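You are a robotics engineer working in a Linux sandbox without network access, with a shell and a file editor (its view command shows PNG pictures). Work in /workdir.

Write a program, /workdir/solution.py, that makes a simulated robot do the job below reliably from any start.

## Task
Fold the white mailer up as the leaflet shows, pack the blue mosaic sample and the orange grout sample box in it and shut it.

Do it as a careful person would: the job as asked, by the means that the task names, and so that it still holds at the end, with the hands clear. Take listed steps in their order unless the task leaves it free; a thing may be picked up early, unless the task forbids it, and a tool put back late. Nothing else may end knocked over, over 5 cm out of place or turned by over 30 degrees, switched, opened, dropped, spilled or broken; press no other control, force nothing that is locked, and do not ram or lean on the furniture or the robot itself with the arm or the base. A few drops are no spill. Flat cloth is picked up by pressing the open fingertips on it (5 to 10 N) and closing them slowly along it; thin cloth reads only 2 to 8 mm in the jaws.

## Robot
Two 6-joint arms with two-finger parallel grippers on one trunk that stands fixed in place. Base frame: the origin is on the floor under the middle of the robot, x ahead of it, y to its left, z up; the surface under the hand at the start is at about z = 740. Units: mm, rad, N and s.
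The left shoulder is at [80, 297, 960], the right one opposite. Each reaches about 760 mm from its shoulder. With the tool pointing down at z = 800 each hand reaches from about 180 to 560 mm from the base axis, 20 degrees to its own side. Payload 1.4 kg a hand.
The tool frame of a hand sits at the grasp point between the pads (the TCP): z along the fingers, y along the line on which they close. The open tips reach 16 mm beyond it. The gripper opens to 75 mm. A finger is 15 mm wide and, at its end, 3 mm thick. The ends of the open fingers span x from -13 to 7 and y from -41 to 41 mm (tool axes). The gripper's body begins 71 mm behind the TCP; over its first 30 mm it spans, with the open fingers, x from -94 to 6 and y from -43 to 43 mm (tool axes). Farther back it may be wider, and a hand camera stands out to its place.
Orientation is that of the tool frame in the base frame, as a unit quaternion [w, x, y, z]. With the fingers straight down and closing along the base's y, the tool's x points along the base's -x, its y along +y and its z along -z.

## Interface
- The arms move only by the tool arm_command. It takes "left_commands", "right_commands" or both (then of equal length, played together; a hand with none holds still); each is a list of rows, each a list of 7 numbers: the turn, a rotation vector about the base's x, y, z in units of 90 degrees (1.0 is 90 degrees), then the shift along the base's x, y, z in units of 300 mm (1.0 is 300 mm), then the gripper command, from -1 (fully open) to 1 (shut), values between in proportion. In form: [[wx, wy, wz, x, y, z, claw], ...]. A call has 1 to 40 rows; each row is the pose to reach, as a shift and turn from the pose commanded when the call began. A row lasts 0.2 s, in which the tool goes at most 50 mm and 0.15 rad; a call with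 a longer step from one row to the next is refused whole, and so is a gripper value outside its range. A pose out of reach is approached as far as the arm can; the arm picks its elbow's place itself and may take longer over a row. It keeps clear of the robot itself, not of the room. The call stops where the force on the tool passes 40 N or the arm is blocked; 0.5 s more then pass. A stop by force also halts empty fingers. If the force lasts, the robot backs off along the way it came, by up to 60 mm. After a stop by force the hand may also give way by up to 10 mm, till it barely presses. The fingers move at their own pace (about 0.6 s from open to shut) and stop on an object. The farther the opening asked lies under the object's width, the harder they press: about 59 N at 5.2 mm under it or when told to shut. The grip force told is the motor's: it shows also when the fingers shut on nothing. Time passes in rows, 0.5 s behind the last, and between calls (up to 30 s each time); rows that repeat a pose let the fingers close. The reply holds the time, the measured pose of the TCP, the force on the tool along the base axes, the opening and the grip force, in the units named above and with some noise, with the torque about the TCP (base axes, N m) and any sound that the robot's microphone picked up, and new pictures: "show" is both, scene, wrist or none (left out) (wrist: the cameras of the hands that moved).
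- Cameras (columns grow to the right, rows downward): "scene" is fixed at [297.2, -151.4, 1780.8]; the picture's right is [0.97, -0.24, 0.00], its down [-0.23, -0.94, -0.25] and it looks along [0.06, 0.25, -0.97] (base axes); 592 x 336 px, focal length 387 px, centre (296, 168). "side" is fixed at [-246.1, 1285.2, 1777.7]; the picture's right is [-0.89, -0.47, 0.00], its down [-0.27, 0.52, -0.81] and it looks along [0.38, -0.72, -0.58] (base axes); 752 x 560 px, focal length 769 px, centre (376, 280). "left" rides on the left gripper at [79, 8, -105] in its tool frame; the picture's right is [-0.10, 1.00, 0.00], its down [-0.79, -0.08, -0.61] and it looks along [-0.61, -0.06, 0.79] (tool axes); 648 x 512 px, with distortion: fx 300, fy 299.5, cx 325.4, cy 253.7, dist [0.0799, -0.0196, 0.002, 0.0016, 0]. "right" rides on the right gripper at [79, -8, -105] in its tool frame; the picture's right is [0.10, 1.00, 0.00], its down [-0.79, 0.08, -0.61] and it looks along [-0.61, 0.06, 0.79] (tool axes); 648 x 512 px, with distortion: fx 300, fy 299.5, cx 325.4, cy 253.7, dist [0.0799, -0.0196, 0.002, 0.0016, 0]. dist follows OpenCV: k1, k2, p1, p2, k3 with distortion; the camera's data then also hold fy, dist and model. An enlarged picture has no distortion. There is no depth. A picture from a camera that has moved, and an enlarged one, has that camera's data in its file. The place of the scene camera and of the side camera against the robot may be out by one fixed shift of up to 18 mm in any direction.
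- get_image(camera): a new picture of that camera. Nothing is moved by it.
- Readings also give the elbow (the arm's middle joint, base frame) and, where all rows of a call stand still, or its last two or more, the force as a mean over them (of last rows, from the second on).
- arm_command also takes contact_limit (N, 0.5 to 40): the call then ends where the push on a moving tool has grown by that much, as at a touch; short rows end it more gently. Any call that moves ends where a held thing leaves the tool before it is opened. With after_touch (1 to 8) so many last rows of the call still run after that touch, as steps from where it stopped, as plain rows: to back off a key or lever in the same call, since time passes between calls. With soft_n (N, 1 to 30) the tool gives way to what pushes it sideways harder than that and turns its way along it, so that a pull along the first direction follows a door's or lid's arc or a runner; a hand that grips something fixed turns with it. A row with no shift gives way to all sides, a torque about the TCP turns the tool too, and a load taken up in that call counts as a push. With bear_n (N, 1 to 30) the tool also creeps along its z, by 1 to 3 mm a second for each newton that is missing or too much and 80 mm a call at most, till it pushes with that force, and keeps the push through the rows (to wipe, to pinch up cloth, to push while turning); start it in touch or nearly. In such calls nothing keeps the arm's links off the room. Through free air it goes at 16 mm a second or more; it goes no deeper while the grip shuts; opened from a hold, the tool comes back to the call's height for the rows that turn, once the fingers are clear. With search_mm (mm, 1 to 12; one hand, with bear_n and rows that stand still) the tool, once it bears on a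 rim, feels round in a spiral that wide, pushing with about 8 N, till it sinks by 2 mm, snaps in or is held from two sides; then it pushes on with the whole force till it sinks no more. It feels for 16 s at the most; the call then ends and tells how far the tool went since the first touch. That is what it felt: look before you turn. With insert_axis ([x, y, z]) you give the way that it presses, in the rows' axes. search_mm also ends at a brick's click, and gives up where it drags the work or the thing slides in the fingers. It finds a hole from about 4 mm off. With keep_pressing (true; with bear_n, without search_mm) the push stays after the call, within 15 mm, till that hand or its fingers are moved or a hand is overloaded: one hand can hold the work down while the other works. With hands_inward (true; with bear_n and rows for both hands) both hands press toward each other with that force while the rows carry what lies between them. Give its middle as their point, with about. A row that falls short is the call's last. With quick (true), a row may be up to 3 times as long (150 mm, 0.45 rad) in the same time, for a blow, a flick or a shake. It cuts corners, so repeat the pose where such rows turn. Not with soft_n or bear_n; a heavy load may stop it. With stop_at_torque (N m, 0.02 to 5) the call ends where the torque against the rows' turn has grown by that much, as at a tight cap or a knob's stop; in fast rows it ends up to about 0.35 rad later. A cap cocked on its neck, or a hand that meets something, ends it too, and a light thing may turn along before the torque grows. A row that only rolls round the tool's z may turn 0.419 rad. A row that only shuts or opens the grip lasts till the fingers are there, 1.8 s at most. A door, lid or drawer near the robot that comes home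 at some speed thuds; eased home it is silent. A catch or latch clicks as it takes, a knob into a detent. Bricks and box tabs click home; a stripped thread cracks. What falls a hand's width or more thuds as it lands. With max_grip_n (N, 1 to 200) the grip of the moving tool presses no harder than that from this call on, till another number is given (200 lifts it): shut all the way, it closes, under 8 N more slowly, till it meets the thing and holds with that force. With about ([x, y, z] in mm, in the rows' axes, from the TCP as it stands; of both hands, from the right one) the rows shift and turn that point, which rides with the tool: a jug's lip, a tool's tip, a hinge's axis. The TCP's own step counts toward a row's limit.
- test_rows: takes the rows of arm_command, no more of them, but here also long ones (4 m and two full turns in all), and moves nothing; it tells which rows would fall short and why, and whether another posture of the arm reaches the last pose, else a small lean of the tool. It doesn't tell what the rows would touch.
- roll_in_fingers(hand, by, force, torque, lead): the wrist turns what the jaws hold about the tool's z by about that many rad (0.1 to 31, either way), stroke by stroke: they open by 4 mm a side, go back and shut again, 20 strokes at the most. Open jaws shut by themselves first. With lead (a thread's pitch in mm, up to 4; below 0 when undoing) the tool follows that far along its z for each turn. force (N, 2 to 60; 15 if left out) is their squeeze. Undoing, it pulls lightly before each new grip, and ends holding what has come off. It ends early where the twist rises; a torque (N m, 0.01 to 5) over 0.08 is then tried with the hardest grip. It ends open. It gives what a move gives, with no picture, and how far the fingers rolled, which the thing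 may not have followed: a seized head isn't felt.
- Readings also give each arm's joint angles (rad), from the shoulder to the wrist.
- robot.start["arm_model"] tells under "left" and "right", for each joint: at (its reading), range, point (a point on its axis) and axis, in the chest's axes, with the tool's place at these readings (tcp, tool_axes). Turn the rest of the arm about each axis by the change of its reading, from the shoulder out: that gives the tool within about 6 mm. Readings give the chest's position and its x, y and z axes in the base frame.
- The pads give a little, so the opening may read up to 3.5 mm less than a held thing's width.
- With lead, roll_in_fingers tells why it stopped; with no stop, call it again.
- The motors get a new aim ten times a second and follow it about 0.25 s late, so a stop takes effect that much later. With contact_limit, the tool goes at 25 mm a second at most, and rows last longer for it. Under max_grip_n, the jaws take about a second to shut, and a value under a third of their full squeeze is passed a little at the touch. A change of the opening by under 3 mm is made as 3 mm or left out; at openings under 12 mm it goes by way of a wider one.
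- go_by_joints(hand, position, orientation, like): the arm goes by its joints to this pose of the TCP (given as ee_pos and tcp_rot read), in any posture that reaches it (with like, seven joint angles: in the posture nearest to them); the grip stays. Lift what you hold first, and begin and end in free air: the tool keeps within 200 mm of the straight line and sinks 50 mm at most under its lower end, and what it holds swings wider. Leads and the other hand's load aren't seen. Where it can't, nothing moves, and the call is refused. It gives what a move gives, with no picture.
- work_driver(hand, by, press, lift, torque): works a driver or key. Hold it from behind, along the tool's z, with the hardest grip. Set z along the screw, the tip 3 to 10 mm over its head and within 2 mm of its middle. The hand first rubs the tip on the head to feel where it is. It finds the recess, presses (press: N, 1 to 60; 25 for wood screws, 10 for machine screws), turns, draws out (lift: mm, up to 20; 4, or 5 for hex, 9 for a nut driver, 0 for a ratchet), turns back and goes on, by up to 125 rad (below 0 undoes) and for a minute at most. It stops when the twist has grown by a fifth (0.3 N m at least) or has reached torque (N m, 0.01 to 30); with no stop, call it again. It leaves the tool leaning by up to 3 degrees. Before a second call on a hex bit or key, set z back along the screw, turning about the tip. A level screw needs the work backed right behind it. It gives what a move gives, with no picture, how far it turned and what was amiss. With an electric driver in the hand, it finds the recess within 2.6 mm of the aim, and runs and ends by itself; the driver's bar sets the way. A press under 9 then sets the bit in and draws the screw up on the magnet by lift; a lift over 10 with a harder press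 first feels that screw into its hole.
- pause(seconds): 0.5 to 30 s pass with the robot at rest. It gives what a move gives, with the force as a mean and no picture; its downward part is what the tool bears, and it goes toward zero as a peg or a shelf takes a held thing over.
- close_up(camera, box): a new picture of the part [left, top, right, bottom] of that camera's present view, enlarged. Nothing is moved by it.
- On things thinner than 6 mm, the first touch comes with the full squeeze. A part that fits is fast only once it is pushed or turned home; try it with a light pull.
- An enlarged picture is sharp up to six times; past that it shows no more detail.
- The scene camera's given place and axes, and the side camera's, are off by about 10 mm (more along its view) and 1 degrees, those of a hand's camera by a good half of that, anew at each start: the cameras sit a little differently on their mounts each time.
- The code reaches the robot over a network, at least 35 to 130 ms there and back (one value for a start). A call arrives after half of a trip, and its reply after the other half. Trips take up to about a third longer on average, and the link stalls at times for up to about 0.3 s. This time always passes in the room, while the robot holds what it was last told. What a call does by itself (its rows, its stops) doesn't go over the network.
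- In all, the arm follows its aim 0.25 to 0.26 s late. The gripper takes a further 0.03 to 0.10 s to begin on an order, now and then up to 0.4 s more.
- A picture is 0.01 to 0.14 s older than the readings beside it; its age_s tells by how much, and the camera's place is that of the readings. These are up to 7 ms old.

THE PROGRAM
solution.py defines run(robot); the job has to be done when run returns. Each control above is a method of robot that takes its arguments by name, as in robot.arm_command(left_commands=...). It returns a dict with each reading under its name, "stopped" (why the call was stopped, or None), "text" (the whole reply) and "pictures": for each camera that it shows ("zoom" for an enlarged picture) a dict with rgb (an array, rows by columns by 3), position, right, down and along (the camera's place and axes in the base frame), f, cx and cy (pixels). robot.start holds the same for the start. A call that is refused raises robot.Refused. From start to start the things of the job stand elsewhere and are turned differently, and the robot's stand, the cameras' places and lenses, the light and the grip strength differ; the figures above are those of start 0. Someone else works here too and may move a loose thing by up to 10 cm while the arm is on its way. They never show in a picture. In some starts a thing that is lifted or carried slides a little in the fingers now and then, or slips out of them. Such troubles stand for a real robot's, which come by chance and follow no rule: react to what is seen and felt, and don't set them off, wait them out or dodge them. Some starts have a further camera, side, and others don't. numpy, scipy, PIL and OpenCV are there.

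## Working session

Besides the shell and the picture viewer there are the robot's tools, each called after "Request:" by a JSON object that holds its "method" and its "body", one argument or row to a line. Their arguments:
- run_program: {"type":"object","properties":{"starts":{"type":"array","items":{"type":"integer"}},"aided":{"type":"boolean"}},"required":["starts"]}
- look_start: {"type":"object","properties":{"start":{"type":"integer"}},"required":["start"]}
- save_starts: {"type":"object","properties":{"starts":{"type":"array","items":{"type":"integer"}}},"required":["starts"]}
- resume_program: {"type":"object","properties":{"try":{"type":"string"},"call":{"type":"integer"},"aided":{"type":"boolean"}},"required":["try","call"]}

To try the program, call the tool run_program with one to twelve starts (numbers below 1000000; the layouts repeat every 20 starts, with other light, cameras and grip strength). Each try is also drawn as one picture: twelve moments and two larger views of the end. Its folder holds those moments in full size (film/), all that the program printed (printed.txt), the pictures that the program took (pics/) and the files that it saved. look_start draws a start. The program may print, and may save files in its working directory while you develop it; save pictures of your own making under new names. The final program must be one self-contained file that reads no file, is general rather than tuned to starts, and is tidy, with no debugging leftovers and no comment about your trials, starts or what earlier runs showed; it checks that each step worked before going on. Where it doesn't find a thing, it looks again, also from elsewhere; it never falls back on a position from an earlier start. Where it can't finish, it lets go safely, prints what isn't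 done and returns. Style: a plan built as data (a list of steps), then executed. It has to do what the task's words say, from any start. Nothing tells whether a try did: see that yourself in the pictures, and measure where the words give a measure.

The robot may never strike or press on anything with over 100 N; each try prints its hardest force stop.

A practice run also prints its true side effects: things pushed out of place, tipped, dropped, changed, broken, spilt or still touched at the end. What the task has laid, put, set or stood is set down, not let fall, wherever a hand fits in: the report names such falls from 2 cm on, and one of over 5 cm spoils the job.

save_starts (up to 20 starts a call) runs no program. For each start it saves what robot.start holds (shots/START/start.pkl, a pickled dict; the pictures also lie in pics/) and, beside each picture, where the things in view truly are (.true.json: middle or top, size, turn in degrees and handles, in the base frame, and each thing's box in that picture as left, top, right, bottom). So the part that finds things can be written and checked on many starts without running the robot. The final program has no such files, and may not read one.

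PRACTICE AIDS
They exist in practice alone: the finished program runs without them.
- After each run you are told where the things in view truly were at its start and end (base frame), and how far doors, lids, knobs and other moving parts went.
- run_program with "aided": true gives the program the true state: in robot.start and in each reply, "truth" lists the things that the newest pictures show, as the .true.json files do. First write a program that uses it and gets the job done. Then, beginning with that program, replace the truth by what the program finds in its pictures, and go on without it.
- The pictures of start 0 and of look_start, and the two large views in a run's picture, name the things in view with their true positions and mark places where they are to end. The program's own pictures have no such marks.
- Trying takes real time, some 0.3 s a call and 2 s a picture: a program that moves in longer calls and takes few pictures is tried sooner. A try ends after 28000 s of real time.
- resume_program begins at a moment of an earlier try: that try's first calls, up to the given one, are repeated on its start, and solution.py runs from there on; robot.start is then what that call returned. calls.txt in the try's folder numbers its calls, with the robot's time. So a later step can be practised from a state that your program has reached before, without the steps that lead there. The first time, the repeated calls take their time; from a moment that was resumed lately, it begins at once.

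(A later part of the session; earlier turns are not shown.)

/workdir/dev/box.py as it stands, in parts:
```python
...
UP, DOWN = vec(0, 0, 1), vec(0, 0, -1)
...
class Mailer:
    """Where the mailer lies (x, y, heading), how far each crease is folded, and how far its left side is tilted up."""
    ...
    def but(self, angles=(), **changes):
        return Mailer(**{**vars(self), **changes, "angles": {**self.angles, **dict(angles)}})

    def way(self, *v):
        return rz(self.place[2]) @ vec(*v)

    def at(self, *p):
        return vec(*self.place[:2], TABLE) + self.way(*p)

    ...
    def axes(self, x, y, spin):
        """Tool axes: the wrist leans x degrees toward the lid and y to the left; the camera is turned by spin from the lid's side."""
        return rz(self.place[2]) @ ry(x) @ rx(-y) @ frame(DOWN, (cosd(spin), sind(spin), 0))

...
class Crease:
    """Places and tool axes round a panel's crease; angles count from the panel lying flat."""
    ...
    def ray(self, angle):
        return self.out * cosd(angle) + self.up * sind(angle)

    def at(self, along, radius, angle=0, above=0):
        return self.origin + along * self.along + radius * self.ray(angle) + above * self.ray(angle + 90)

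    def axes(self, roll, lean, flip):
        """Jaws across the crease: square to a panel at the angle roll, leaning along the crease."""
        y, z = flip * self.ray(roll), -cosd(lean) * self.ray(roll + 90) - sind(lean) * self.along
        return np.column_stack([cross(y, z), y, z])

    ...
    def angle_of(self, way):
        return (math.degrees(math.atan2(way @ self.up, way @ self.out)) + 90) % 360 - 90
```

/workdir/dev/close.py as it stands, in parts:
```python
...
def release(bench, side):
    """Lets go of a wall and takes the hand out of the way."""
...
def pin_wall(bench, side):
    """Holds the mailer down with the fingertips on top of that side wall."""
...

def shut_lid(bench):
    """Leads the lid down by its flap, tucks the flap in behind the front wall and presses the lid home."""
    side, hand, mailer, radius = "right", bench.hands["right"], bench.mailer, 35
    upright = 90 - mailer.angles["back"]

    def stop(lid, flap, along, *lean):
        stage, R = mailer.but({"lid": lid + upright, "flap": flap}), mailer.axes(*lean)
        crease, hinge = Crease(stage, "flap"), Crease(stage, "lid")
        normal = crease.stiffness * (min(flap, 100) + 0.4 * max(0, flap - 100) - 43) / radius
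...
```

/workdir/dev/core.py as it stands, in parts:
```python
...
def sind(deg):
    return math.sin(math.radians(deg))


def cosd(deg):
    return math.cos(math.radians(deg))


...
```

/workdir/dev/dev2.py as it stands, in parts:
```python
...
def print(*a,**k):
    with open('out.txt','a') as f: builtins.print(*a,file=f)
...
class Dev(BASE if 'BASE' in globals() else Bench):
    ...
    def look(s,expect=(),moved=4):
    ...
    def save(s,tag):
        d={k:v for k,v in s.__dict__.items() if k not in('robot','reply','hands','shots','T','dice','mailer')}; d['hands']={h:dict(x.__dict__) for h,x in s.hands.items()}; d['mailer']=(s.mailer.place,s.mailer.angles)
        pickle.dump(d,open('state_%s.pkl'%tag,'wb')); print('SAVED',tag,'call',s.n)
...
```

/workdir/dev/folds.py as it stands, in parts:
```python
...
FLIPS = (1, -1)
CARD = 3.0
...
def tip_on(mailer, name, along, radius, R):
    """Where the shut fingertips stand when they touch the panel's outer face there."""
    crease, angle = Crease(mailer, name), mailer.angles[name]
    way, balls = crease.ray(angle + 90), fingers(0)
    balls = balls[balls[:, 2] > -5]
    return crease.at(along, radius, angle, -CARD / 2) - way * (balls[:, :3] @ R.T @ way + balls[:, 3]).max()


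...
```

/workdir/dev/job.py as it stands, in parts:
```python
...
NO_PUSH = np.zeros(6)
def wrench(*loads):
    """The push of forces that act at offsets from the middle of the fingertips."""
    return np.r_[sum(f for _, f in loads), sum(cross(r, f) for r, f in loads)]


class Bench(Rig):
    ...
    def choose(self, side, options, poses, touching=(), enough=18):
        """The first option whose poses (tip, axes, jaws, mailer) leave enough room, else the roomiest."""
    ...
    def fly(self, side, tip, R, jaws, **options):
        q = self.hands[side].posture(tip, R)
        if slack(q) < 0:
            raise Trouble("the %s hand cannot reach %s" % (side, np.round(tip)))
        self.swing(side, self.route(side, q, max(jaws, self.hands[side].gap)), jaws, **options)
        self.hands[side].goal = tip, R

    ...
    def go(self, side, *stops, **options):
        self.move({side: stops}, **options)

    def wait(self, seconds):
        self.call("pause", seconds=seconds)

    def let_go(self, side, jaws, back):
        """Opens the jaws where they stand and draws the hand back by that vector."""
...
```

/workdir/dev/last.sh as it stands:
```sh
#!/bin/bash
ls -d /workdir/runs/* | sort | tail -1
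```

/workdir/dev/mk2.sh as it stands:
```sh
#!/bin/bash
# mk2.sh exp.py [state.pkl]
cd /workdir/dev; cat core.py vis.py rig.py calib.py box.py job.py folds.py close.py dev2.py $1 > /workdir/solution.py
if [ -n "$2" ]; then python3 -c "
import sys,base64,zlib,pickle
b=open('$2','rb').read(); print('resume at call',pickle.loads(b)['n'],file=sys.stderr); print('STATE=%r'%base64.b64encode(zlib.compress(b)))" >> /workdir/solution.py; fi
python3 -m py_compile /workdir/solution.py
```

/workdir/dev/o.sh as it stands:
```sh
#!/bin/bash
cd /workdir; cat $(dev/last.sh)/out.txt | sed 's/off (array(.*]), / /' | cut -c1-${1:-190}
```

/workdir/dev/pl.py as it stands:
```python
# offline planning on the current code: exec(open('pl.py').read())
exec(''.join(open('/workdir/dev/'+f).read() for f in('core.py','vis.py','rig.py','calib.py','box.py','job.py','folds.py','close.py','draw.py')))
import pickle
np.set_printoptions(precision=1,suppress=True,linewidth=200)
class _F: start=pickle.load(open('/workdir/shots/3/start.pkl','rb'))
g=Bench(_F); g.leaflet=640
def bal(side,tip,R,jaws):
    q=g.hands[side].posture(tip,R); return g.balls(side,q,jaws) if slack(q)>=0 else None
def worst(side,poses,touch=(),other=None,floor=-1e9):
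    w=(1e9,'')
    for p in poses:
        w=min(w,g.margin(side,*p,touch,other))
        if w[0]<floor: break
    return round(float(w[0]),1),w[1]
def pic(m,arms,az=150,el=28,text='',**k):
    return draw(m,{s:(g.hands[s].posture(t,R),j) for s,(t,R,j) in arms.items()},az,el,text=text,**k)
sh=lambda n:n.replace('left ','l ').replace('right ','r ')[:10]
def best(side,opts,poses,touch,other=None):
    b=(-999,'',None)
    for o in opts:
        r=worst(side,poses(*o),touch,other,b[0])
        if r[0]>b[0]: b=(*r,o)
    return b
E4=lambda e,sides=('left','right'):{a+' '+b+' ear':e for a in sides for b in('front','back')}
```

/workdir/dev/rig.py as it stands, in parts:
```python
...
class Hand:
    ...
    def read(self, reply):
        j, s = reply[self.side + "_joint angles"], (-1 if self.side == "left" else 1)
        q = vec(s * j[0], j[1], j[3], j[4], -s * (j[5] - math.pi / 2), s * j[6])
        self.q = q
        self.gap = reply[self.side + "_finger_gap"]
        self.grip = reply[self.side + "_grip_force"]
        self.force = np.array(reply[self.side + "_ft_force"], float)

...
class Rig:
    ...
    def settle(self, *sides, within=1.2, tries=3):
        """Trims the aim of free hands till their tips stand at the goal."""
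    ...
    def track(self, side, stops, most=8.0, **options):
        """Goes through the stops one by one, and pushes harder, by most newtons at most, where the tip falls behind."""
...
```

```bash
cd /workdir; dev/o.sh 170 | sed 's/LI=91.4//; s/LO=89.6//; s/LT=8[78].[0-9]//; s/R[BF]E=[0-9.]*//g; s/RI=98.6//; s/RO=[0-9.]*//; s/RT=80.7//; s/LFE=89.6//; s/  */ /g'
```

```text
resume off 0.001
 choose right 26 ('reach', (-66, -62, -1))
500 flap grip r tip [ 66.7 -66.8 222.9] err [ 0.1 -0.8 -1.5] rot [-0.1 0. -0.2] F [-0.7 0.4 0.2] gap 1.9 grip 58.8
503 flap r tip [ 47.3 -66. 193.9] err [-2.8 0. 2.3] rot [-0. -1.1 -0.2] F [ 1.4 0.9 -6.9] gap 1.9 grip 58.6
504 t=0 flap box [367.6 98.8 14.2] 744.0, 2) B=88.6 Fl=88.9 F=89.4 L=-2.4 
507 t=0 look box [366.6 98.7 14.2] 742.0, 0) B=88.9 Fl=53.5 F=89.4 
 blue mosaic sample [ 3.8 34. 2.5] -179 0
 orange grout sample box [ 0.9 -36.1 3. ] -180 0
SAVED l call 509
 choose left 20 ('flap', (55, 0))
512 track [ 0.6 -0.5 0.1] l tip [ 68.4 133.3 134.6] err [-1.9 1.6 -1.8] rot [ 0.3 0.1 -0.1] F [-0.8 0.3 0. ] gap 7.8 grip 0.0
513 t=0 box [366.6 98.7 14.2] 741.0, 0) B=89.1 Fl=53.1 LBE=89.6 LW=9.8 
514 track [ 0.3 -2. 0.1] l tip [ 68.1 132. 135.5] err [ 4.4 4.4 -1.1] rot [ 0.5 -0.8 0.5] F [-0.9 -5.5 -0.5] gap 20.6 grip 0.0
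515 t=0 box [365.6 98.7 15.2] 741.0, 0) B=89.4 Fl=52.7 LBE=89.6 LW=14.8 
516 track [ 0.5 -1.9 0.1] l tip [ 56.7 119. 136.6] err [-1.2 -0.3 -0.2] rot [0.1 0. 0.2] F [-1.6 -4.6 0.4] gap 32.6 grip 0.1
517 t=0 box [364.6 98.7 15.2] 742.0, 0) B=89.6 Fl=52.5 LBE=89.6 LW=49.5 
518 track [ 1. -0.7 -0.5] l tip [ 50. 104. 140.7] err [-3.6 -3.6 3.7] rot [-1. 0.2 -0.7] F [ 0.7 -4.7 -0.4] gap 41.6 grip 0.1
519 t=0 box [364.6 98.7 15.2] 742.0, 0) B=89.7 Fl=52.4 LBE=89.6 LW=80.2 
520 track [ 0.9 -0.3 -0.8] l tip [ 51.4 92.7 138.9] err [ 0. -1.3 1.8] rot [-0.8 -0.4 -0.1] F [ 1. -4.9 -1.5] gap 45.6 grip 0.5
521 t=0 box [364.6 98.7 15.2] 742.0, 0) B=89.7 Fl=52.5 LBE=89.6 LW=99.1 
522 track [ 1. 0.4 -0.8] l tip [ 48.9 82. 138. ] err [-1.5 -1.6 0.9] rot [-0.5 -0.2 -0.4] F [ 1.5 -4.5 -1.9] gap 42.7 grip 0.9
523 t=0 box [364.5 99.7 15.2] 742.0, 0) B=89.6 Fl=52.6 LBE=89.6 LW=114.6 
524 track [ 1. 1. -0.7] l tip [ 49.8 72.5 137.1] err [-1.2 -1.2 -0.1] rot [-0.1 -0. -0.3] F [ 1.8 -3.8 -1.5] gap 36.6 grip 0.3
525 t=0 box [365.5 99.7 15.2] 742.0, 0) B=89.6 Fl=52.7 F=89.4 LBE=89.6 LW=128.8 
526 track [ 0.5 1. -0.6] l tip [ 56.1 65.1 136.9] err [ 2.1 -0. -0.1] rot [ 0.1 -0.6 -0.4] F [ 2.6 -4.6 -1.9] gap 30.7 grip 0.4
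527 t=0 box [365.5 99.7 15.2] 742.0, 0) B=89.5 Fl=52.7 F=89.4 LBE=89.6 LW=144.3 
528 track [ 0.6 1. -0.5] l tip [ 56.4 59.8 136. ] err [-0.7 0.3 -0.8] rot [ 0. -0.1 -0. ] F [ 1.1 -3.2 -1.2] gap 24.8 grip 0.1
529 t=0 box [365.5 99.7 14.2] 742.0, 0) B=89.5 Fl=52.8 F=89.4 LBE=89.6 LW=151.5 
530 track [ 0.2 1.2 -0. ] l tip [ 61.4 56. 135.1] err [ 1.2 0. -1.6] rot [ 0.1 -0.1 -0.2] F [ 1.8 -3.1 -1.1] gap 18.9 grip 1.0
531 t=0 box [365.5 99.7 14.2] 742.0, 0) B=89.5 Fl=52.7 F=89.4 LBE=89.6 LW=163.3 
532 wing l tip [ 61.4 56. 135.1] err [ 1.2 0. -1.6] rot [ 0.1 -0.1 -0.2] F [ 1.8 -3.1 -1.1] gap 18.9 grip 0.6
533 t=0 wing box [366.5 99.7 14.2] 742.0, 0) B=89.5 Fl=52.7 F=89.4 LBE=89.6 LW=162.6 
537 t=0 look box [366.5 99.7 14.2] 742.0, 0) B=89.5 Fl=52.6 LBE=89.6 LW=95.6 
 blue mosaic sample [ 3.8 34. 3.5] -179 0
 orange grout sample box [ 0.7 -37.1 3. ] -179 0
SAVED m call 539
 choose left 41 ('reach', (66, 62, -1))
545 flap grip l tip [ 41.6 66.7 211.1] err [ 0.3 0.7 -0.2] rot [ 0.1 -0. 0.1] F [-0.3 0.5 0.7] gap 1.9 grip 58.5
 choose right 19 ('flap', (55, 0))
552 track [ 0.2 -0.2 0.1] r tip [ 68.5 -130.8 135.5] err [-0.9 1. -0.8] rot [ 0.1 -0.3 0.2] F [-1.4 -0.8 0.1] gap 7.8 grip 0.2
553 t=0 box [366.5 99.7 14.2] 741.0, 0) B=89.5 Fl=51.8 LBE=89.6 LW=95.6 RW=9.4
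554 track [-0.6 0.4 0.4] r tip [ 65.7 -131.5 134.7] err [ 2.8 -3.9 -2. ] rot [ 0.1 -0.4 -1. ] F [-2.9 2.2 -0.4] gap 20.6 grip 0.0
555 t=0 box [364.5 99.7 13.2] 741.0, 0) B=89.9 Fl=50.9 LBE=89.6 LW=95.6 RW=13.8
556 track [-0.6 1.2 0.4] r tip [ 56.8 -121.9 135.6] err [-0.2 -2.6 -1.2] rot [-0.4 0. -0.6] F [-2.4 3.6 0.1] gap 32.6 grip 0.2
557 t=0 box [363.6 98.7 13.2] 741.0, 0) B=90.0 Fl=50.5 LBE=89.6 LW=95.6 RW=39.3
558 track [0.3 0.4 0.3] r tip [ 49.1 -103.1 138.3] err [-3.6 4.5 1.3] rot [0.3 0.3 0.5] F [-0.5 3.4 0.7] gap 41.6 grip 0.1
559 t=0 box [362.6 98.7 12.2] 742.0, 0) B=90.1 Fl=50.3 LBE=89.6 LW=95.6 RW=78.6
560 track [ 1. -0.6 0.2] r tip [ 47.7 -89.4 138.3] err [-2.8 4.6 1.3] rot [ 0.4 -0.1 0.5] F [ 0.8 2.8 -0.3] gap 45.6 grip 0.3
561 t=0 box [363.6 98.7 13.2] 742.0, 0) B=90.0 Fl=51.1 LBE=89.6 LW=95.6 RW=101.6
562 track [ 1.3 -1.5 -0. ] r tip [ 48.2 -79.6 139.8] err [-1.3 4. 2.7] rot [0.5 0.1 0.3] F [ 1.5 2.3 -0.5] gap 42.7 grip 0.1
563 t=0 box [364.6 98.7 13.2] 742.0, 0) B=89.9 Fl=51.3 LBE=89.6 LW=95.6 RW=115.9
564 track [ 1.4 -1.4 -0.1] r tip [ 48.6 -72.7 137.6] err [-1.5 1. 0.5] rot [ 0.1 0.2 -0. ] F [ 1.5 2.4 -0.9] gap 36.6 grip 0.3
565 t=0 box [364.6 98.7 14.2] 742.0, 0) B=89.8 Fl=51.5 F=89.4 LBE=89.6 LW=95.6 RW=127.0
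566 track [ 1.6 -1.1 0. ] r tip [ 52.5 -65.8 135.8] err [-0.6 -0.7 -1.1] rot [-0.2 0.3 -0.6] F [ 0.8 2.1 -0.6] gap 31.7 grip 0.4
567 t=0 box [365.6 98.7 14.2] 742.0, 0) B=89.7 Fl=51.6 F=89.4 LBE=89.6 LW=95.6 RW=140.4
568 track [ 1.8 -0.8 -0.1] r tip [ 55.2 -60. 137. ] err [-1. -0.4 0.1] rot [-0.1 0.3 -0.2] F [1. 1.8 0.1] gap 24.8 grip 0.2
569 t=0 box [365.6 98.7 14.2] 742.0, 0) B=89.6 Fl=51.7 F=89.4 LBE=89.6 LW=95.6 RW=150.8
570 track [ 1.7 -0.2 -0.3] r tip [ 60. -57.8 137.3] err [ 0.8 -1.9 0.6] rot [-0. 0. -0.5] F [ 1.3 2. -0.3] gap 18.9 grip 0.0
571 t=0 box [365.6 98.7 14.2] 742.0, 0) B=89.6 Fl=51.8 F=89.4 LBE=89.6 LW=95.6 RW=161.2
572 wing r tip [ 59.6 -56.8 136.6] err [ 0.3 -0.8 -0.1] rot [-0. 0.1 -0.3] F [ 1.3 1.6 -0.2] gap 18.9 grip 0.1
573 t=0 wing box [366.6 98.7 14.2] 742.0, 0) B=89.5 Fl=51.8 F=89.5 LBE=89.6 LW=95.6 RW=160.9
577 t=0 look box [365.6 98.7 14.2] 742.0, 0) Fl=51.8 LBE=89.6 LW=95.6 RW=94.7
 blue mosaic sample [ 4.7 33.8 3.5] -179 0
 orange grout sample box [ 1.9 -36.4 3. ] -180 0
584 t=0 look box [365.6 98.7 14.2] 741.0, 0) Fl=51.2 LW=95.6 RW=94.7
 blue mosaic sample [ 5. 34.8 2.5] -179 0
 orange grout sample box [ 1.9 -36.4 3. ] -180 0
SAVED n call 586
 choose left 23 ('left wing', (0, 30, 210))
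589 pin l tip [ -4.4 102.7 66.5] err [-4.4 1.7 -0.5] rot [ 0.6 0.7 -0.5] F [ 0.6 0.5 -22.7] gap 0.0 grip 44.8
 choose right 15 ('lid', (15, -45, -30, 210))
592 track [-0.3 -0. -0. ] r tip [ 19.2 14.3 210.5] err [ 2.2 -0.7 1.3] rot [-0.2 -0.1 -0.5] F [ 0.1 0.5 -1.1] gap 0.0 grip 42.8
593 t=0 box [365.6 98.7 14.2] 741.0, 0) B=91.0 Fl=55.2 F=89.5 LBE=89.6 LW=95.6 L=6.7 RW=94.7
594 track [-0.4 0.4 -0.6] r tip [-10.4 14.3 191.6] err [ 2.2 -0.7 3.4] rot [ 0.2 -0.9 -0.7] F [-0.2 -0.1 -2.1] gap 0.0 grip 43.4
595 t=0 box [365.6 98.7 14.2] 741.0, 0) B=91.2 Fl=80.3 F=89.5 LBE=89.6 LW=95.6 L=11.3 RW=94.7
596 track [-0.8 0.5 -1.1] r tip [-34.6 14.9 164.8] err [ 4.7 -0.1 4.9] rot [ 0.2 -1.4 -0.8] F [ 0. -0.1 -2.2] gap 0.0 grip 43.0
597 t=0 box [365.6 98.7 14.2] 741.0, 0) B=91.2 Fl=91.6 F=89.5 LBE=89.6 LW=95.5 L=20.7 RW=94.7
598 track [-1.8 -0.1 -0.5] r tip [-48. 14.3 130.4] err [ 4.8 -0.7 0.9] rot [-0.2 -0.8 -0.8] F [ 3.3 1.9 -5.7] gap 0.0 grip 43.0
599 t=0 box [365.6 98.7 14.2] 741.0, 0) B=91.2 Fl=101.7 F=89.5 LBE=89.6 LW=95.5 L=34.8 RW=94.6
600 track [-1.9 -0.3 -0.4] r tip [-50.1 15.6 109.5] err [3.4 0.6 2.5] rot [-0.1 -0.7 -0.8] F [ 4.6 2.8 -6.3] gap 0.0 grip 43.6
601 t=0 box [365.6 98.7 14.2] 741.0, 0) B=91.2 Fl=109.3 F=89.5 LBE=89.6 LW=95.5 L=43.5 RW=94.6
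602 track [-1.8 -0.5 0.8] r tip [-46.8 7.8 88.8] err [ 6.2 -7.2 -6.1] rot [-1.5 -0.5 -1.4] F [ 2.5 1.1 -2.5] gap 0.0 grip 43.6
603 t=0 box [365.6 98.7 14.2] 741.0, 0) Fl=59.0 F=89.5 LBE=89.6 LW=95.5 L=17.6 RW=94.6
604 track [-2. -0.1 0.3] r tip [-40.3 9.5 92.3] err [15.4 -5.5 7.7] rot [ 0.1 -2.7 -2.5] F [ 2.9 2.2 -3.1] gap 0.0 grip 43.0
605 t=0 box [365.6 98.7 14.2] 741.0, 0) Fl=58.9 F=89.5 LBE=89.6 LW=95.5 L=17.6 RW=94.6
606 track [-2. 0. 0.1] r tip [-42.7 9.5 81.7] err [17.1 -5.5 9.3] rot [ 0.1 -3.2 -3. ] F [ 2.6 1.9 -2.6] gap 0.0 grip 43.0
607 t=0 box [365.6 98.7 14.2] 741.0, 0) Fl=58.9 F=89.5 LBE=89.6 LW=95.5 L=17.6 RW=94.6
611 t=0 look box [365.6 98.7 14.2] 741.0, 0) Fl=58.9 F=89.5 LBE=89.6 LW=95.5 L=17.6 RW=94.6
 blue mosaic sample [ 5. 34.8 2.5] -179 0
 orange grout sample box [ 1.9 -36.4 3. ] -180 0
615 press r tip [-52.3 6.9 56.7] err [ -8.7 -8.1 -10.9] rot [-1.8 1.8 -0.3] F [ 2.4 1.9 -5.9] gap 0.0 grip 43.0
616 t=0 press box [365.6 98.7 14.2] 741.0, 0) B=89.4 F=89.8 LW=95.5 L=5.1 
617 press r tip [-51.3 7. 56.6] err [ -7.8 -8. -11.1] rot [-2.1 1.8 0.2] F [-0.1 -0. -7.1] gap 0.0 grip 43.1
618 t=0 press box [365.6 98.7 14.2] 741.0, 0) B=89.4 F=89.8 LW=95.5 L=5.1 
619 press r tip [-51.8 7.4 56.8] err [ -8.3 -7.6 -10.8] rot [-2.3 2.2 -0.1] F [ -0.7 -0.5 -10.2] gap 0.0 grip 43.1
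620 t=0 press box [365.6 98.7 14.2] 741.0, 0) B=89.4 F=89.8 LW=95.5 L=5.1 
624 t=0 look box [365.6 98.7 14.2] 741.0, 0) B=89.4 Fl=46.0 F=89.7 LW=95.5 L=5.1 RW=94.6
 blue mosaic sample [ 4.7 33.8 2.5] -179 0
 orange grout sample box [ 1.9 -36.4 3. ] -180 0
631 t=0 look box [365.6 98.7 14.2] 741.0, 0) Fl=46.0 F=89.7 LW=95.5 L=5.1 RW=94.6
 blue mosaic sample [ 4.7 33.8 2.5] -179 0
 orange grout sample box [ 1.9 -36.4 3. ] -180 0
636 t=0 look box [365.6 98.7 14.2] 741.0, 0) Fl=46.0 F=89.7 LW=95.5 L=5.1 RW=94.6
 blue mosaic sample [ 4.7 33.8 2.5] -179 0
 orange grout sample box [ 1.9 -36.4 3. ] -180 0
SAVED o call 638
```

```bash
cd /workdir/dev
python3 - <<'E'
s=open('close.py').read()
b=s.index('def shut_lid')
s=s[:b]+'''LID_SPRING = 9.0


def bend_lid(bench):
    """Presses the lid most of the way down, its flap still outside, so that it stays half shut."""
    side, mailer = "right", bench.mailer

    def stop(angle, along, *lean):
        stage, R = mailer.but({"lid": angle}), mailer.axes(*lean)
        force = Crease(stage, "lid").ray(angle + 90) * LID_SPRING * (17 + 0.4 * angle) / 105
        return tip_on(stage, "lid", along, 105, R), R, 0, force, stage

    def entry(*option):
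        tip, R = stop(mailer.angles["lid"], *option)[:2]
        tip = tip + mailer.way(14, 0, 0)
        return tip - 45 * R[:, 2], tip, R

    angles = [12, 25, 40, 55, 68, 76]
    option = bench.choose(side, product((-30, -45), (10, 0), (-40, -50), (180, 150, 120)), lambda *option: [
        (tip, R, 0, stage) for tip, R, _, _, stage in (stop(a, *option) for a in angles[::2])]
        + [(tip, entry(*option)[2], 0, mailer) for tip in entry(*option)[:2]], ("lid", "flap"), 16)
    outside, behind, R = entry(*option)
    bench.fly(side, outside, R, 0)
    bench.go(side, (behind,), step=20, rest=0)
    bench.track(side, [stop(a, *option)[:4] for a in angles], 2, step=12)
    bench.wait(5)
    bench.go(side, *[(*stop(a, *option)[:3], NO_PUSH) for a in (60, 45)], step=12, rest=0)
    bench.let_go(side, 0, 45 * UP)
    bench.look({"lid": 44})


def shut_lid(bench):
    """One finger leads the lid down while the other tucks the flap in behind the front wall; then the first presses the lid home."""
    side, hand, mailer = "right", bench.hands["right"], bench.mailer
    upright = 90 - mailer.angles["back"]

    def stop(lid, flap, press, along, lean, flip):
        stage = mailer.but({"lid": lid + upright, "flap": flap})
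        crease = Crease(stage, "flap")
        first, second = crease.at(along, -28, 0, -CARD / 2), crease.at(along, 33, flap, -CARD / 2)
        tucking = crease.ray(flap + 90) * crease.stiffness * max(0, min(flap - 38, 17 + 0.4 * flap)) / 33
        if press:
            second, tucking = first + mailer.way(-72, 0, 0), 0 * UP
        R = crease.axes(crease.angle_of(second - first), lean, flip) @ np.diag([-1, 1, -1])
        half = (second - first) / 2
        push = wrench((-half, crease.up * (press or 2.5 * (lid > 50))), (half, tucking))
        return first + half - R[:, 2] * 6 * abs(sind(lean)), R, 2 * np.linalg.norm(half), push, stage

    first = mailer.angles["lid"] - upright, mailer.angles["flap"], 0
    course = [(49, 65, 0), (52, 82, 0), (54, 98, 0), (56, 110, 0), (60, 112, 0), (65, 111, 0), (70, 106, 0)]
    home = [(72, 97, 4), (80, 93, 4), (87, 89, 5), (90, 88, 10), (90, 88, 16)]
    option = bench.choose(side, product((0, 15), (0, 15, -15, 25), FLIPS), lambda *option: [
        (tip, R, gap, stage) for tip, R, gap, _, stage in (stop(*key, *option) for key in [first, *course[1::2], *home[::2]])], ("lid", "flap"), 16)
    tip, R, gap, _, _ = stop(*first, *option)
    bench.fly(side, tip - 35 * R[:, 2], R, gap)
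    bench.go(side, (tip - 6 * R[:, 2],), step=15)
    bench.settle(side)
    bench.track(side, [stop(*key, *option)[:4] for key in course], 2, step=12, rest=1)
    bench.track(side, [stop(*key, *option)[:4] for key in home], 2, step=12, rest=1)
    bench.wait(8)
    bench.let_go(side, hand.gap, 60 * UP)
    bench.look({"lid": 90 + upright, "flap": 88})
'''
open('close.py','w').write(s)
E
cat > x1.py <<'E'
def exp(g):
    g.verbose=True
    pin_wall(g,'left'); bend_lid(g); g.save('o'); shut_lid(g); release(g,'left'); g.look(); g.wait(10); g.look(); g.save('p')
E
./mk2.sh x1.py ../runs/069_start3/state_n.pkl; python3 dry2.py -v 3 | grep -E "choose|!!|Trouble|Error|track"
```

```text
   choose left 23 ('left wing', (0, 30, 210))
   choose right -1 ('right wing', (-45, 0, -50, 120))
592    track [-0. -0. -0.] r tip [ 49.6 -45.  168.6] err [0.1 0.  0. ] rot [ 0. -0. -0.] F [-0.1 -0.   0. ] gap 0 grip 50
593    track [-0. -0. -0.] r tip [ 25.7 -45.  162.2] err [0.1 0.  0. ] rot [ 0. -0. -0.] F [-0.1 -0.   0. ] gap 0 grip 50
594    track [-0. -0. -0.] r tip [  1.1 -45.  148.2] err [0.1 0.  0. ] rot [ 0. -0. -0.] F [-0.1 -0.   0. ] gap 0 grip 50
595    track [-0.1 -0.1 -0. ] r tip [-17.9 -45.  129.7] err [0.1 0.  0. ] rot [ 0. -0. -0.] F [-0.1 -0.1  0. ] gap 0 grip 50
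596    track [-0.1 -0.1 -0. ] r tip [-30.2 -45.  110. ] err [0.1 0.  0. ] rot [ 0. -0. -0.] F [-0.1 -0.1  0. ] gap 0 grip 50
597    track [-0.1 -0.1 -0. ] r tip [-35.5 -45.   96.7] err [0.1 0.  0. ] rot [ 0. -0. -0.] F [-0.1 -0.1  0. ] gap 0 grip 50
  File "/workdir/solution.py", line 1421, in choose
    o=Bench.choose(s,side,*a,**k); print('   choose',side,'%.0f'%s.chosen[0],s.chosen[1:]); return o
  File "/workdir/solution.py", line 725, in choose
    raise Trouble("the %s hand has no room to work (%s)" % (side, best[1]))
solution.Trouble: the right hand has no room to work (reach)resume at call 586
```

```bash
cd /workdir/dev; cat > /tmp/t.py <<'E'
exec(open('/workdir/dev/pl.py').read())
base={'front':89,'back':89.5,**E4(90),**{s+' '+n:90 for s in('left','right') for n in('outer','top','inner')},'left wing':95,'right wing':95,'flap':52}
mailer=m=Mailer((366,98,14),base); upright=0
other=bal('left',m.at(0,101,67),m.axes(0,30,210),0)
def stop(lid, flap, press, along, lean, flip):
    stage = mailer.but({"lid": lid + upright, "flap": flap})
    crease = Crease(stage, "flap")
    first, second = crease.at(along, -28, 0, -CARD / 2), crease.at(along, 33, flap, -CARD / 2)
    if press: second = first + mailer.way(-72, 0, 0)
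    R = crease.axes(crease.angle_of(second - first)+180, lean, flip)
    half = (second - first) / 2
    return first + half - R[:, 2] * 6 * abs(sind(lean)), R, 2 * np.linalg.norm(half), stage
keys=[(44,52,0),(52,82,0),(56,110,0),(70,106,0),(72,97,4),(90,88,4)]
print(stop(*keys[0],0,0,1)[1])
for flip in FLIPS:
  for lean in (15,0,-15,-30,-45):
    print(flip,lean,[(lambda w:(w[0],sh(w[1])))(worst('right',[stop(*k,0,lean,flip)],('lid','flap'),other)) for k in keys])
def st2(angle, along, r,*lean):
    stage, R = mailer.but({"lid": angle}), mailer.axes(*lean)
    return tip_on(stage, "lid", along, r, R), R, 0, stage
for y in (0,-20,-40,-55):
  for x in (30,15,0):
    print(x,y,best('right',product((0,-40),(105,112),(x,),(y,),(180,150,120,90,210,240,270)),lambda *o:[st2(a,*o) for a in (0,25,55,76)],('lid','flap'),other))
E
python3 /tmp/t.py
```

```text
[[-0.2  0.9 -0.3]
 [ 1.   0.2 -0.1]
 [-0.  -0.3 -0.9]]
1 15 [(-200.0, 'reach'), (-129.2, 'reach'), (-139.8, 'reach'), (-146.6, 'reach'), (-129.1, 'reach'), (-130.0, 'reach')]
1 0 [(-200.0, 'reach'), (-117.7, 'reach'), (-121.9, 'reach'), (-123.4, 'reach'), (-119.2, 'reach'), (-120.0, 'reach')]
1 -15 [(-101.0, 'reach'), (-109.3, 'reach'), (-109.2, 'reach'), (-107.6, 'reach'), (-111.9, 'reach'), (-112.7, 'reach')]
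1 -30 [(0.3, 'reach'), (-104.2, 'reach'), (-100.8, 'reach'), (2.5, 'reach'), (-107.7, 'reach'), (-108.5, 'reach')]
1 -45 [(-103.0, 'reach'), (-103.5, 'reach'), (-3.6, 'r wing'), (-14.4, 'front'), (-108.1, 'reach'), (-108.9, 'reach')]
-1 15 [(-200.0, 'reach'), (-200.0, 'reach'), (-7.2, 'other arm'), (-25.9, 'other arm'), (-200.0, 'reach'), (-200.0, 'reach')]
-1 0 [(-200.0, 'reach'), (6.1, 'other arm'), (5.0, 'other arm'), (7.6, 'other arm'), (5.1, 'other arm'), (14.2, 'other arm')]
-1 -15 [(-200.0, 'reach'), (29.8, 'other arm'), (33.9, 'other arm'), (33.1, 'other arm'), (33.2, 'other arm'), (34.3, 'other arm')]
-1 -30 [(8.9, 'reach'), (42.7, 'r wing'), (34.2, 'lid'), (35.2, 'lid'), (44.7, 'flap'), (53.6, 'flap')]
-1 -45 [(39.8, 'r wing'), (35.3, 'r wing'), (31.4, 'r wing'), (30.8, 'r wing'), (41.6, 'r wing'), (35.9, 'front')]
30 0 (-200.0, 'reach', (0, 105, 30, 0, 180))
15 0 (-200.0, 'reach', (0, 105, 15, 0, 180))
0 0 (-200.0, 'reach', (0, 105, 0, 0, 180))
30 -20 (-200.0, 'reach', (0, 105, 30, -20, 180))
15 -20 (-200.0, 'reach', (0, 105, 15, -20, 180))
0 -20 (1.8, 'right wing', (-40, 105, 0, -20, 90))
30 -40 (-200.0, 'reach', (0, 105, 30, -40, 180))
15 -40 (-8.3, 'right wing', (-40, 112, 15, -40, 90))
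0 -40 (16.4, 'reach', (-40, 112, 0, -40, 270))
30 -55 (-110.1, 'reach', (-40, 105, 30, -55, 90))
15 -55 (-10.7, 'right wing', (-40, 105, 15, -55, 120))
0 -55 (19.5, 'flap', (0, 112, 0, -55, 240))
```

```bash
cd /workdir/dev; python3 - <<'E'
s=open('close.py').read()
s=s.replace("R = crease.axes(crease.angle_of(second - first), lean, flip) @ np.diag([-1, 1, -1])","R = crease.axes(crease.angle_of(second - first) + 180, lean, -1)")
s=s.replace("def stop(lid, flap, press, along, lean, flip):","def stop(lid, flap, press, along, lean):").replace("product((0, 15), (0, 15, -15, 25), FLIPS)","product((15, 0), (-33, -42, -25))").replace('''*home[::2]])], ("lid", "flap"), 16)''','''*home[::2]])], ("lid", "flap"), 22)''')
s=s.replace("product((-30, -45), (10, 0), (-40, -50), (180, 150, 120))","product((-15, -35), (0, -6), (-50, -56, -42), (255, 240, 270))").replace("0.4 * angle) / 105","0.4 * angle) / 110").replace('"lid", along, 105, R)','"lid", along, 110, R)')
open('close.py','w').write(s)
E
./mk2.sh x1.py ../runs/069_start3/state_n.pkl; python3 dry2.py -v 3 | grep -E "choose|!!|Trouble|Error|track" | cut -c1-90
```

```text
   choose left 23 ('left wing', (0, 30, 210))
   choose right 17 ('flap', (-15, -6, -56, 240))
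592    track [-0. -0. -0.] r tip [ 49.6 -15.  173.7] err [0.1 0.  0.1] rot [ 0. -0. -0.] F
593    track [-0. -0. -0.] r tip [ 25.5 -15.  167.6] err [0.1 0.  0.1] rot [ 0. -0. -0.] F
594    track [-0. -0. -0.] r tip [  0.1 -15.  153.9] err [0.1 0.  0.1] rot [ 0. -0. -0.] F
595    track [-0. -0. -0.] r tip [-21.  -15.  133.9] err [0.1 0.  0.1] rot [ 0. -0. -0.] F
596    track [-0.1 -0.1 -0. ] r tip [-34.6 -15.  112.4] err [0.1 0.  0.1] rot [ 0. -0. -0.
597    track [-0.1 -0.1 -0. ] r tip [-40.3 -15.   98.1] err [0.1 0.  0.1] rot [ 0. -0. -0.
   choose right 23 ('front', (15, -42))
604    track [-0. -0. -0.] r tip [-33.   12.4 134.2] err [0.1 0.1 0. ] rot [ 0. -0. -0.] F
605    track [-0. -0. -0.] r tip [-34.3  12.4 124.9] err [0.1 0.1 0.1] rot [ 0. -0. -0.] F
606    track [-0. -0. -0.] r tip [-33.3  12.4 118.4] err [0.1 0.  0.1] rot [ 0. -0. -0.] F
607    track [-0. -0. -0.] r tip [-32.2  12.4 113.5] err [0.1 0.  0.1] rot [ 0. -0. -0.] F
608    track [-0. -0. -0.] r tip [-34.9  12.3 106.5] err [0.1 0.  0.1] rot [ 0. -0. -0.] F
609    track [-0.  -0.1 -0. ] r tip [-38.5  12.3  97.7] err [0.  0.  0.1] rot [ 0. -0. -0.
610    track [-0.  -0.1 -0. ] r tip [-42.3  12.3  88.8] err [0.  0.  0.1] rot [ 0. -0. -0.
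611    track [-0. -0.  0.] r tip [-62.2  12.4  98.6] err [0.1 0.1 0.1] rot [ 0. -0. -0.] F
612    track [-0. -0.  0.] r tip [-65.6  12.4  85.7] err [0.1 0.1 0.1] rot [ 0. -0. -0.] F
613    track [-0. -0.  0.] r tip [-67.1  12.4  74.1] err [0.1 0.1 0.1] rot [ 0. -0. -0.] F
614    track [-0. -0.  0.] r tip [-67.4  12.4  69. ] err [0.1 0.1 0. ] rot [ 0. -0. -0.] F
615    track [-0.  -0.1  0. ] r tip [-67.4  12.4  69. ] err [0.1 0.1 0. ] rot [ 0. -0. -0.resume at call 586
```

```bash
cd /workdir/dev; python3 - <<'E'
s=open('close.py').read()
s=s.replace('''        if press:
            second, tucking = first + mailer.way(-72, 0, 0), 0 * UP
''','''        if press:
            second, tucking = first + mailer.way(-38 * cosd(flap), 0, 38 * sind(flap)), 0 * UP
''')
s=s.replace('''stage = mailer.but({"lid": lid + upright, "flap": flap})
        crease = Crease(stage, "flap")
        first,''','''stage = mailer.but({"lid": lid + upright, "flap": 90 if press else flap})
        crease = Crease(stage, "flap")
        first,''')
s=s.replace("home = [(72, 97, 4), (80, 93, 4), (87, 89, 5), (90, 88, 10), (90, 88, 16)]","home = [(72, -20, 4), (75, 0, 4), (82, 10, 4), (88, 12, 5), (90, 12, 10), (90, 12, 16)]")
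open('close.py','w').write(s)
E
./mk2.sh x1.py ../runs/069_start3/state_n.pkl; python3 dry2.py -v 3 | grep -E "choose|!!|Trouble|Error|track" | sed 's/err.*gap/gap/' | tail -15
```

```text
597    track [-0.1 -0.1 -0. ] r tip [-40.3 -15.   98.1] gap 0 grip 50
   choose right 27 ('right wing', (15, -42))
604    track [-0. -0. -0.] r tip [-33.   12.4 134.2] gap 53.12674552940998 grip 12
605    track [-0. -0. -0.] r tip [-34.3  12.4 124.9] gap 48.11740504432449 grip 12
606    track [-0. -0. -0.] r tip [-33.3  12.4 118.4] gap 42.45177787749094 grip 12
607    track [-0. -0. -0.] r tip [-32.2  12.4 113.5] gap 37.66894762776034 grip 12
608    track [-0. -0. -0.] r tip [-34.9  12.3 106.5] gap 36.83188008266053 grip 12
609    track [-0.  -0.1 -0. ] r tip [-38.5  12.3  97.7] gap 37.25176375773677 grip 12
610    track [-0.  -0.1 -0. ] r tip [-42.3  12.3  88.8] gap 39.30996597439476 grip 12
611    track [-0. -0. -0.] r tip [-45.1  12.4  92. ] gap 38.000000000000036 grip 12
612    track [-0. -0. -0.] r tip [-46.7  12.4  93.8] gap 37.99999999999998 grip 12
613    track [-0. -0.  0.] r tip [-48.4  12.4  85.6] gap 37.99999999999998 grip 12
614    track [-0. -0.  0.] r tip [-49.2  12.4  76.2] gap 38.000000000000014 grip 12
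615    track [-0.  -0.1  0. ] r tip [-49.3  12.4  72.9] gap 38.000000000000014 grip 12
616    track [-0.1 -0.1  0. ] r tip [-49.3  12.4  72.9] gap 38.000000000000014 grip 12resume at call 586
```

Request:
{"method": "resume_program", "body": {
  "try": "069_start3",
  "call": 586,
  "aided": true
}}

```text
start 3: the program ran to its end; ended at 765 s after 79 calls; force stops 0; side effects: none; picture: runs/070_start3/film.png
truly, at the start (base frame, mm): white mailer middle [397.0, 145.0, 741.0], turned -91.0 degrees; blue mosaic sample middle [439.0, -185.0, 760.0], turned -83.0 degrees; white mailer inside top [401.0, 145.0, 743.0], turned -91.0 degrees; orange grout sample box middle [528.0, -176.0, 761.0], turned -88.0 degrees; white mailer front wall middle [302.0, 147.0, 741.0], turned to 0.0 degrees (shut 90.0, open 0.0); white mailer left front ear middle [305.0, 275.0, 741.0], turned to -0.0 degrees (shut 90.0, open 0.0); white mailer left outer wall middle [400.0, 280.0, 741.0], turned to 0.0 degrees (shut 90.0, open 0.0); white mailer left wall top middle [400.0, 314.0, 741.0], turned to 0.0 degrees (shut 90.0, open 0.0); white mailer back wall middle [493.0, 143.0, 741.0], turned to -0.0 degrees (shut 90.0, open 0.0); white mailer left back ear middle [494.0, 271.0, 741.0], turned to 0.0 degrees (shut 90.0, open 0.0); white mailer right front ear middle [300.0, 18.0, 741.0], turned to -0.0 degrees (shut 90.0, open 0.0); white mailer left inner wall middle [401.0, 349.0, 741.0], turned to 0.0 degrees (shut 90.0, open 0.0); white mailer right outer wall middle [394.0, 10.0, 741.0], turned to 0.0 degrees (shut 90.0, open 0.0); blue work shorts middle [514.0, -368.0, 772.0], its own corners (two of the hem, then the upper outer ends) [[554.0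, -320.0, 741.0], [444.0, -340.0, 741.0], [427.0, -317.0, 766.0], [557.0, -277.0, 745.0]], the middle of its top edge [429.0, -360.0, 785.0], 20% lying open; white mailer right wall top middle [393.0, -25.0, 741.0], turned to 0.0 degrees (shut 90.0, open 0.0); white mailer right back ear middle [489.0, 14.0, 741.0], turned to 0.0 degrees (shut 90.0, open 0.0)
truly, at the end (base frame, mm): white mailer middle [366.0, 94.0, 741.0], turned -76.0 degrees; blue mosaic sample middle [362.0, 128.0, 751.0], turned -166.0 degrees; orange grout sample box middle [376.0, 59.0, 752.0], turned -166.0 degrees; white mailer tuck flap middle [299.0, 78.0, 869.0], turned to 40.8 degrees (shut 90.0, open 0.0); white mailer lid middle [377.0, 97.0, 839.0], turned to 55.6 degrees (shut 90.0, open 0.0); white mailer left lid wing middle [342.0, 181.0, 820.0], turned to 95.5 degrees (shut 90.0, open 0.0); white mailer left wall top middle [343.0, 192.0, 805.0], turned to 87.9 degrees (shut 90.0, open 0.0); white mailer front wall middle [304.0, 79.0, 773.0], turned to 90.7 degrees (shut 90.0, open 0.0); white mailer right lid wing middle [384.0, 6.0, 820.0], turned to 94.6 degrees (shut 90.0, open 0.0); white mailer left outer wall middle [342.0, 195.0, 773.0], turned to 89.6 degrees (shut 90.0, open 0.0); white mailer left inner wall middle [343.0, 188.0, 774.0], turned to 91.5 degrees (shut 90.0, open 0.0); white mailer left front ear middle [309.0, 183.0, 771.0], turned to 89.6 degrees (shut 90.0, open 0.0); white mailer right wall top middle [390.0, -3.0, 805.0], turned to 80.5 degrees (shut 90.0, open 0.0); white mailer back wall middle [428.0, 109.0, 773.0], turned to 91.0 degrees (shut 90.0, open 0.0); white mailer right outer wall middle [390.0, -6.0, 773.0], turned to 89.6 degrees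 (shut 90.0, open 0.0); sample board middle [484.0, -181.0, 746.0], turned -85.0 degrees
truly, parts that move: white mailer front wall turns from 90 (shut) to 0 (open) degrees: 0 at the start, 0 to 91.2 on the way, 90.7 at the end; white mailer left front ear turns from 90 (shut) to 0 (open) degrees: -0 at the start, -0 to 90 on the way, 89.6 at the end; white mailer left outer wall turns from 90 (shut) to 0 (open) degrees: 0 at the start, 0 to 90.4 on the way, 89.6 at the end; white mailer left wall top turns from 90 (shut) to 0 (open) degrees: 0 at the start, 0 to 88 on the way, 87.9 at the end; white mailer back wall turns from 90 (shut) to 0 (open) degrees: -0 at the start, -0 to 91.2 on the way, 91 at the end; white mailer left back ear turns from 90 (shut) to 0 (open) degrees: 0 at the start, 0 to 90 on the way, 90 at the end; white mailer right front ear turns from 90 (shut) to 0 (open) degrees: -0 at the start, -0 to 89.6 on the way, 89.6 at the end; white mailer left inner wall turns from 90 (shut) to 0 (open) degrees: 0 at the start, 0 to 91.5 on the way, 91.5 at the end
```

```bash
cd /workdir; dev/o.sh 170 | sed 's/LI=91.4//; s/LO=89.6//; s/LT=8[78].[0-9]//; s/[LR][BF]E=[0-9.]*//g; s/RI=98.6//; s/RO=[0-9.]*//; s/RT=80.7//; s/  */ /g' | grep -v sample
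```

```text
resume off 0.000
 choose left 23 ('left wing', (0, 30, 210))
593 pin l tip [ -4.8 104.3 64.1] err [-4.8 3.3 -2.9] rot [ 1.5 0.8 -0.5] F [ 0.2 -0.8 -24.7] gap 0.0 grip 44.9
 choose right 17 ('flap', (-15, -6, -56, 240))
596 track [ 0.1 -0.4 0.6] r tip [ 48.4 -14. 170.8] err [-1.1 1. -2.9] rot [-0.4 1. 0. ] F [-0.7 0.9 -0.7] gap 0.0 grip 43.2
597 t=0 box [365.6 98.7 14.2] 741.0, 0) B=91.2 Fl=51.1 F=89.5 LO=90.2 LW=95.6 L=10.8 RW=94.7
598 track [-0.5 -1. 1. ] r tip [ 29.3 -14.9 166.4] err [ 4. 0.1 -1.1] rot [-0.1 -0.8 -0.4] F [-2.5 -0.1 -0.9] gap 0.0 grip 43.1
599 t=0 box [365.6 98.7 14.2] 741.0, 0) B=91.2 Fl=51.0 F=89.5 LO=90.3 LW=95.5 L=20.1 RW=94.7
600 track [-0.1 -0.4 0.9] r tip [ -3.3 -16.2 152.7] err [-3.3 -1.2 -1.2] rot [-0.5 0.6 -0.1] F [-2.1 0.1 -1.1] gap 0.0 grip 43.2
601 t=0 box [365.6 98.7 14.2] 741.0, 0) B=91.2 Fl=51.0 F=89.5 LO=90.3 LW=95.5 L=39.6 RW=94.6
602 track [0.7 0.6 0.9] r tip [-27.8 -17.6 130.9] err [-6.8 -2.6 -3. ] rot [-0.7 1.6 -0. ] F [-0.9 1.1 -2. ] gap 0.0 grip 43.7
603 t=0 box [365.6 98.7 14.2] 741.0, 0) Fl=51.0 F=89.5 LO=90.3 LW=95.5 L=56.5 RW=94.6
604 track [0.6 0.5 1.5] r tip [-35.3 -16.2 109.1] err [-0.6 -1.2 -3.3] rot [-0.7 0.5 -0.4] F [-0.2 1.7 -3.1] gap 0.0 grip 43.4
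605 t=0 box [365.6 98.7 14.2] 741.0, 0) Fl=51.0 F=89.5 LO=90.3 LW=95.5 L=68.4 RW=94.6
606 track [0.5 0.6 1.8] r tip [-40.9 -16.8 94.9] err [-0.5 -1.8 -3.1] rot [-0.5 0.1 -0.2] F [-0.3 1.7 -2.8] gap 0.0 grip 42.7
607 t=0 box [365.6 98.7 14.2] 741.0, 0) Fl=51.0 F=89.5 LO=90.3 LW=95.5 L=76.0 RW=94.6
613 t=0 look box [365.6 98.7 14.2] 741.0, 0) B=91.1 Fl=51.0 F=89.5 LO=90.4 LW=95.5 L=46.1 RW=94.6
SAVED o call 615
 choose right 23 ('lid', (15, -33))
621 track [ 0. -0.3 1.7] r tip [-36.3 11.6 126.3] err [-1.4 -1.6 -7.6] rot [-1.7 -0.1 -0.1] F [ 1.5 0.2 -1. ] gap 52.6 grip 0.0
622 t=0 box [365.6 98.7 14.2] 741.0, 0) B=91.0 Fl=52.1 F=89.5 LO=90.4 LW=95.5 L=57.5 RW=94.6
623 track [ 0.2 -0.4 1.9] r tip [-43.7 11.1 114.5] err [ -7.5 -2.1 -10.1] rot [-1.6 1.4 -0.1] F [ 2.5 -0.5 -2. ] gap 47.8 grip 0.4
624 t=0 box [365.6 98.7 14.2] 741.0, 0) B=90.7 Fl=53.6 F=89.5 LO=90.4 LW=95.5 L=65.0 RT=80.6 RW=94.6
625 track [ 0.7 -0.1 1.9] r tip [-43.1 9.8 111.3] err [-8.1 -3.4 -6.8] rot [-1. 1.9 -0.1] F [ 6. 0.4 -3.6] gap 43.2 grip 2.3
626 t=0 box [365.6 98.7 14.2] 741.0, 0) B=89.0 Fl=66.6 F=89.5 LO=90.4 LW=95.5 L=68.4 RT=80.6 RW=94.6
627 track [1.6 1. 0.7] r tip [-41.4 10.2 111.1] err [-7.4 -3. -2.2] rot [-1.2 1.2 0. ] F [ 8.2 1.2 -2.7] gap 37.6 grip 2.6
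628 t=0 box [365.6 98.7 14.2] 741.0, 0) B=86.2 Fl=81.4 F=89.5 LO=90.4 LW=95.5 L=70.8 RT=80.6 RW=94.6
629 track [1.6 1.2 0.1] r tip [-42.8 9.9 102.4] err [-6.2 -3.3 -3.8] rot [-1.2 1.6 -0.3] F [10.1 2.2 -3.3] gap 37.6 grip 2.4
630 t=0 box [365.6 98.7 14.2] 741.0, 0) B=85.4 Fl=83.3 F=89.7 LO=90.4 LW=95.5 L=76.3 RT=80.6 RW=94.6
631 track [ 1.4 1.3 -0.7] r tip [-45.8 9.7 96.8] err [-5.7 -3.6 -0.6] rot [-1.4 1.1 -0.6] F [13.5 5. -7.8] gap 37.6 grip 2.2
632 t=0 box [366.6 98.7 14.2] 741.0, 0) B=85.1 Fl=78.7 F=90.4 LO=90.4 LW=95.5 L=80.0 RT=80.6 RW=94.6
633 track [ 1.2 1.3 -1. ] r tip [-48. 9.7 88.4] err [-4.1 -3.5 -0.2] rot [-1. 0.4 -0.6] F [11.7 4. -7.2] gap 40.8 grip 2.1
634 t=0 box [366.6 98.7 14.2] 741.0, 0) Fl=71.8 F=91.2 LO=90.4 LW=95.5 L=84.0 RI=98.8 RT=80.5 RW=94.6
635 track [ 0.4 -0.1 2. ] r tip [-60.9 5.4 75. ] err [-14.1 -7.8 -16.7] rot [-2. 3.2 -0.1] F [-1.9 -1.2 0.1] gap 37.8 grip 0.5
636 t=0 box [367.6 98.8 15.2] 741.0, 0) Fl=51.2 F=90.7 LO=90.4 LW=95.5 L=83.3 RI=98.8 RT=80.5 RW=94.6
637 track [0.8 0.5 1.8] r tip [-60.3 5.5 85.7] err [-11.7 -7.7 -7.8] rot [-1.8 2.7 -0.6] F [-0.4 -0.5 0.8] gap 37.8 grip 0.0
638 t=0 box [367.6 98.8 15.2] 741.0, 0) Fl=51.2 F=90.7 LO=90.4 LW=95.5 L=81.0 RI=98.8 RT=80.5 RW=94.6
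639 track [0.7 0.6 1.8] r tip [-53.5 10.2 81.5] err [-3.1 -3. -3.8] rot [-0.9 0.5 -0.4] F [ 0.1 -0.5 0.6] gap 37.8 grip 0.0
640 t=0 box [367.6 98.8 15.2] 741.0, 0) B=91.2 Fl=51.0 F=90.7 LO=90.4 LW=95.5 L=84.6 RI=98.8 RT=80.5 RW=94.6
641 track [0.7 1.3 0.8] r tip [-52.4 10.8 78.9] err [-1.3 -2.4 2.9] rot [-0.6 -0.1 -0.3] F [ 0.4 0.2 -1.3] gap 37.6 grip 0.0
642 t=0 box [367.6 98.8 15.2] 741.0, 0) B=91.2 Fl=48.2 F=90.7 LO=90.4 LW=95.5 L=86.5 RI=98.8 RT=80.5 RW=94.6
643 track [ 0.6 1.8 -0.7] r tip [-52.8 11.2 78. ] err [-1.6 -2. 5.4] rot [-0.7 -0.2 -0.2] F [ 0.6 2.2 -9.2] gap 37.4 grip 0.1
644 t=0 box [367.6 98.8 15.2] 741.0, 0) B=91.2 Fl=40.4 F=90.8 LO=90.4 LW=95.5 L=87.0 RI=98.8 RT=80.5 RW=94.6
645 track [ 0.3 1.5 -1.3] r tip [-51.7 11.1 77.7] err [-0.5 -2.1 5.1] rot [-0.8 -0.4 -0.2] F [ 0.7 1.5 -14. ] gap 37.3 grip 0.0
646 t=0 box [367.6 98.8 15.2] 741.0, 0) B=91.2 Fl=37.2 F=90.9 LO=90.4 LW=95.5 L=87.2 RI=98.8 RT=80.5 RW=94.6
651 t=0 look box [367.6 98.8 15.2] 741.0, 0) B=91.2 Fl=40.8 F=91.1 LO=90.4 LW=95.5 L=55.9 RI=98.8 RT=80.5 RW=94.6
658 t=0 look box [367.6 98.8 15.2] 741.0, 0) B=91.0 Fl=40.8 F=90.7 LI=91.5 LW=95.5 L=55.7 RI=98.8 RT=80.5 RW=94.6
663 t=0 look box [367.6 98.8 15.2] 741.0, 0) B=91.0 Fl=40.8 F=90.7 LI=91.5 LW=95.5 L=55.6 RI=98.8 RT=80.5 RW=94.6
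SAVED p call 665
```

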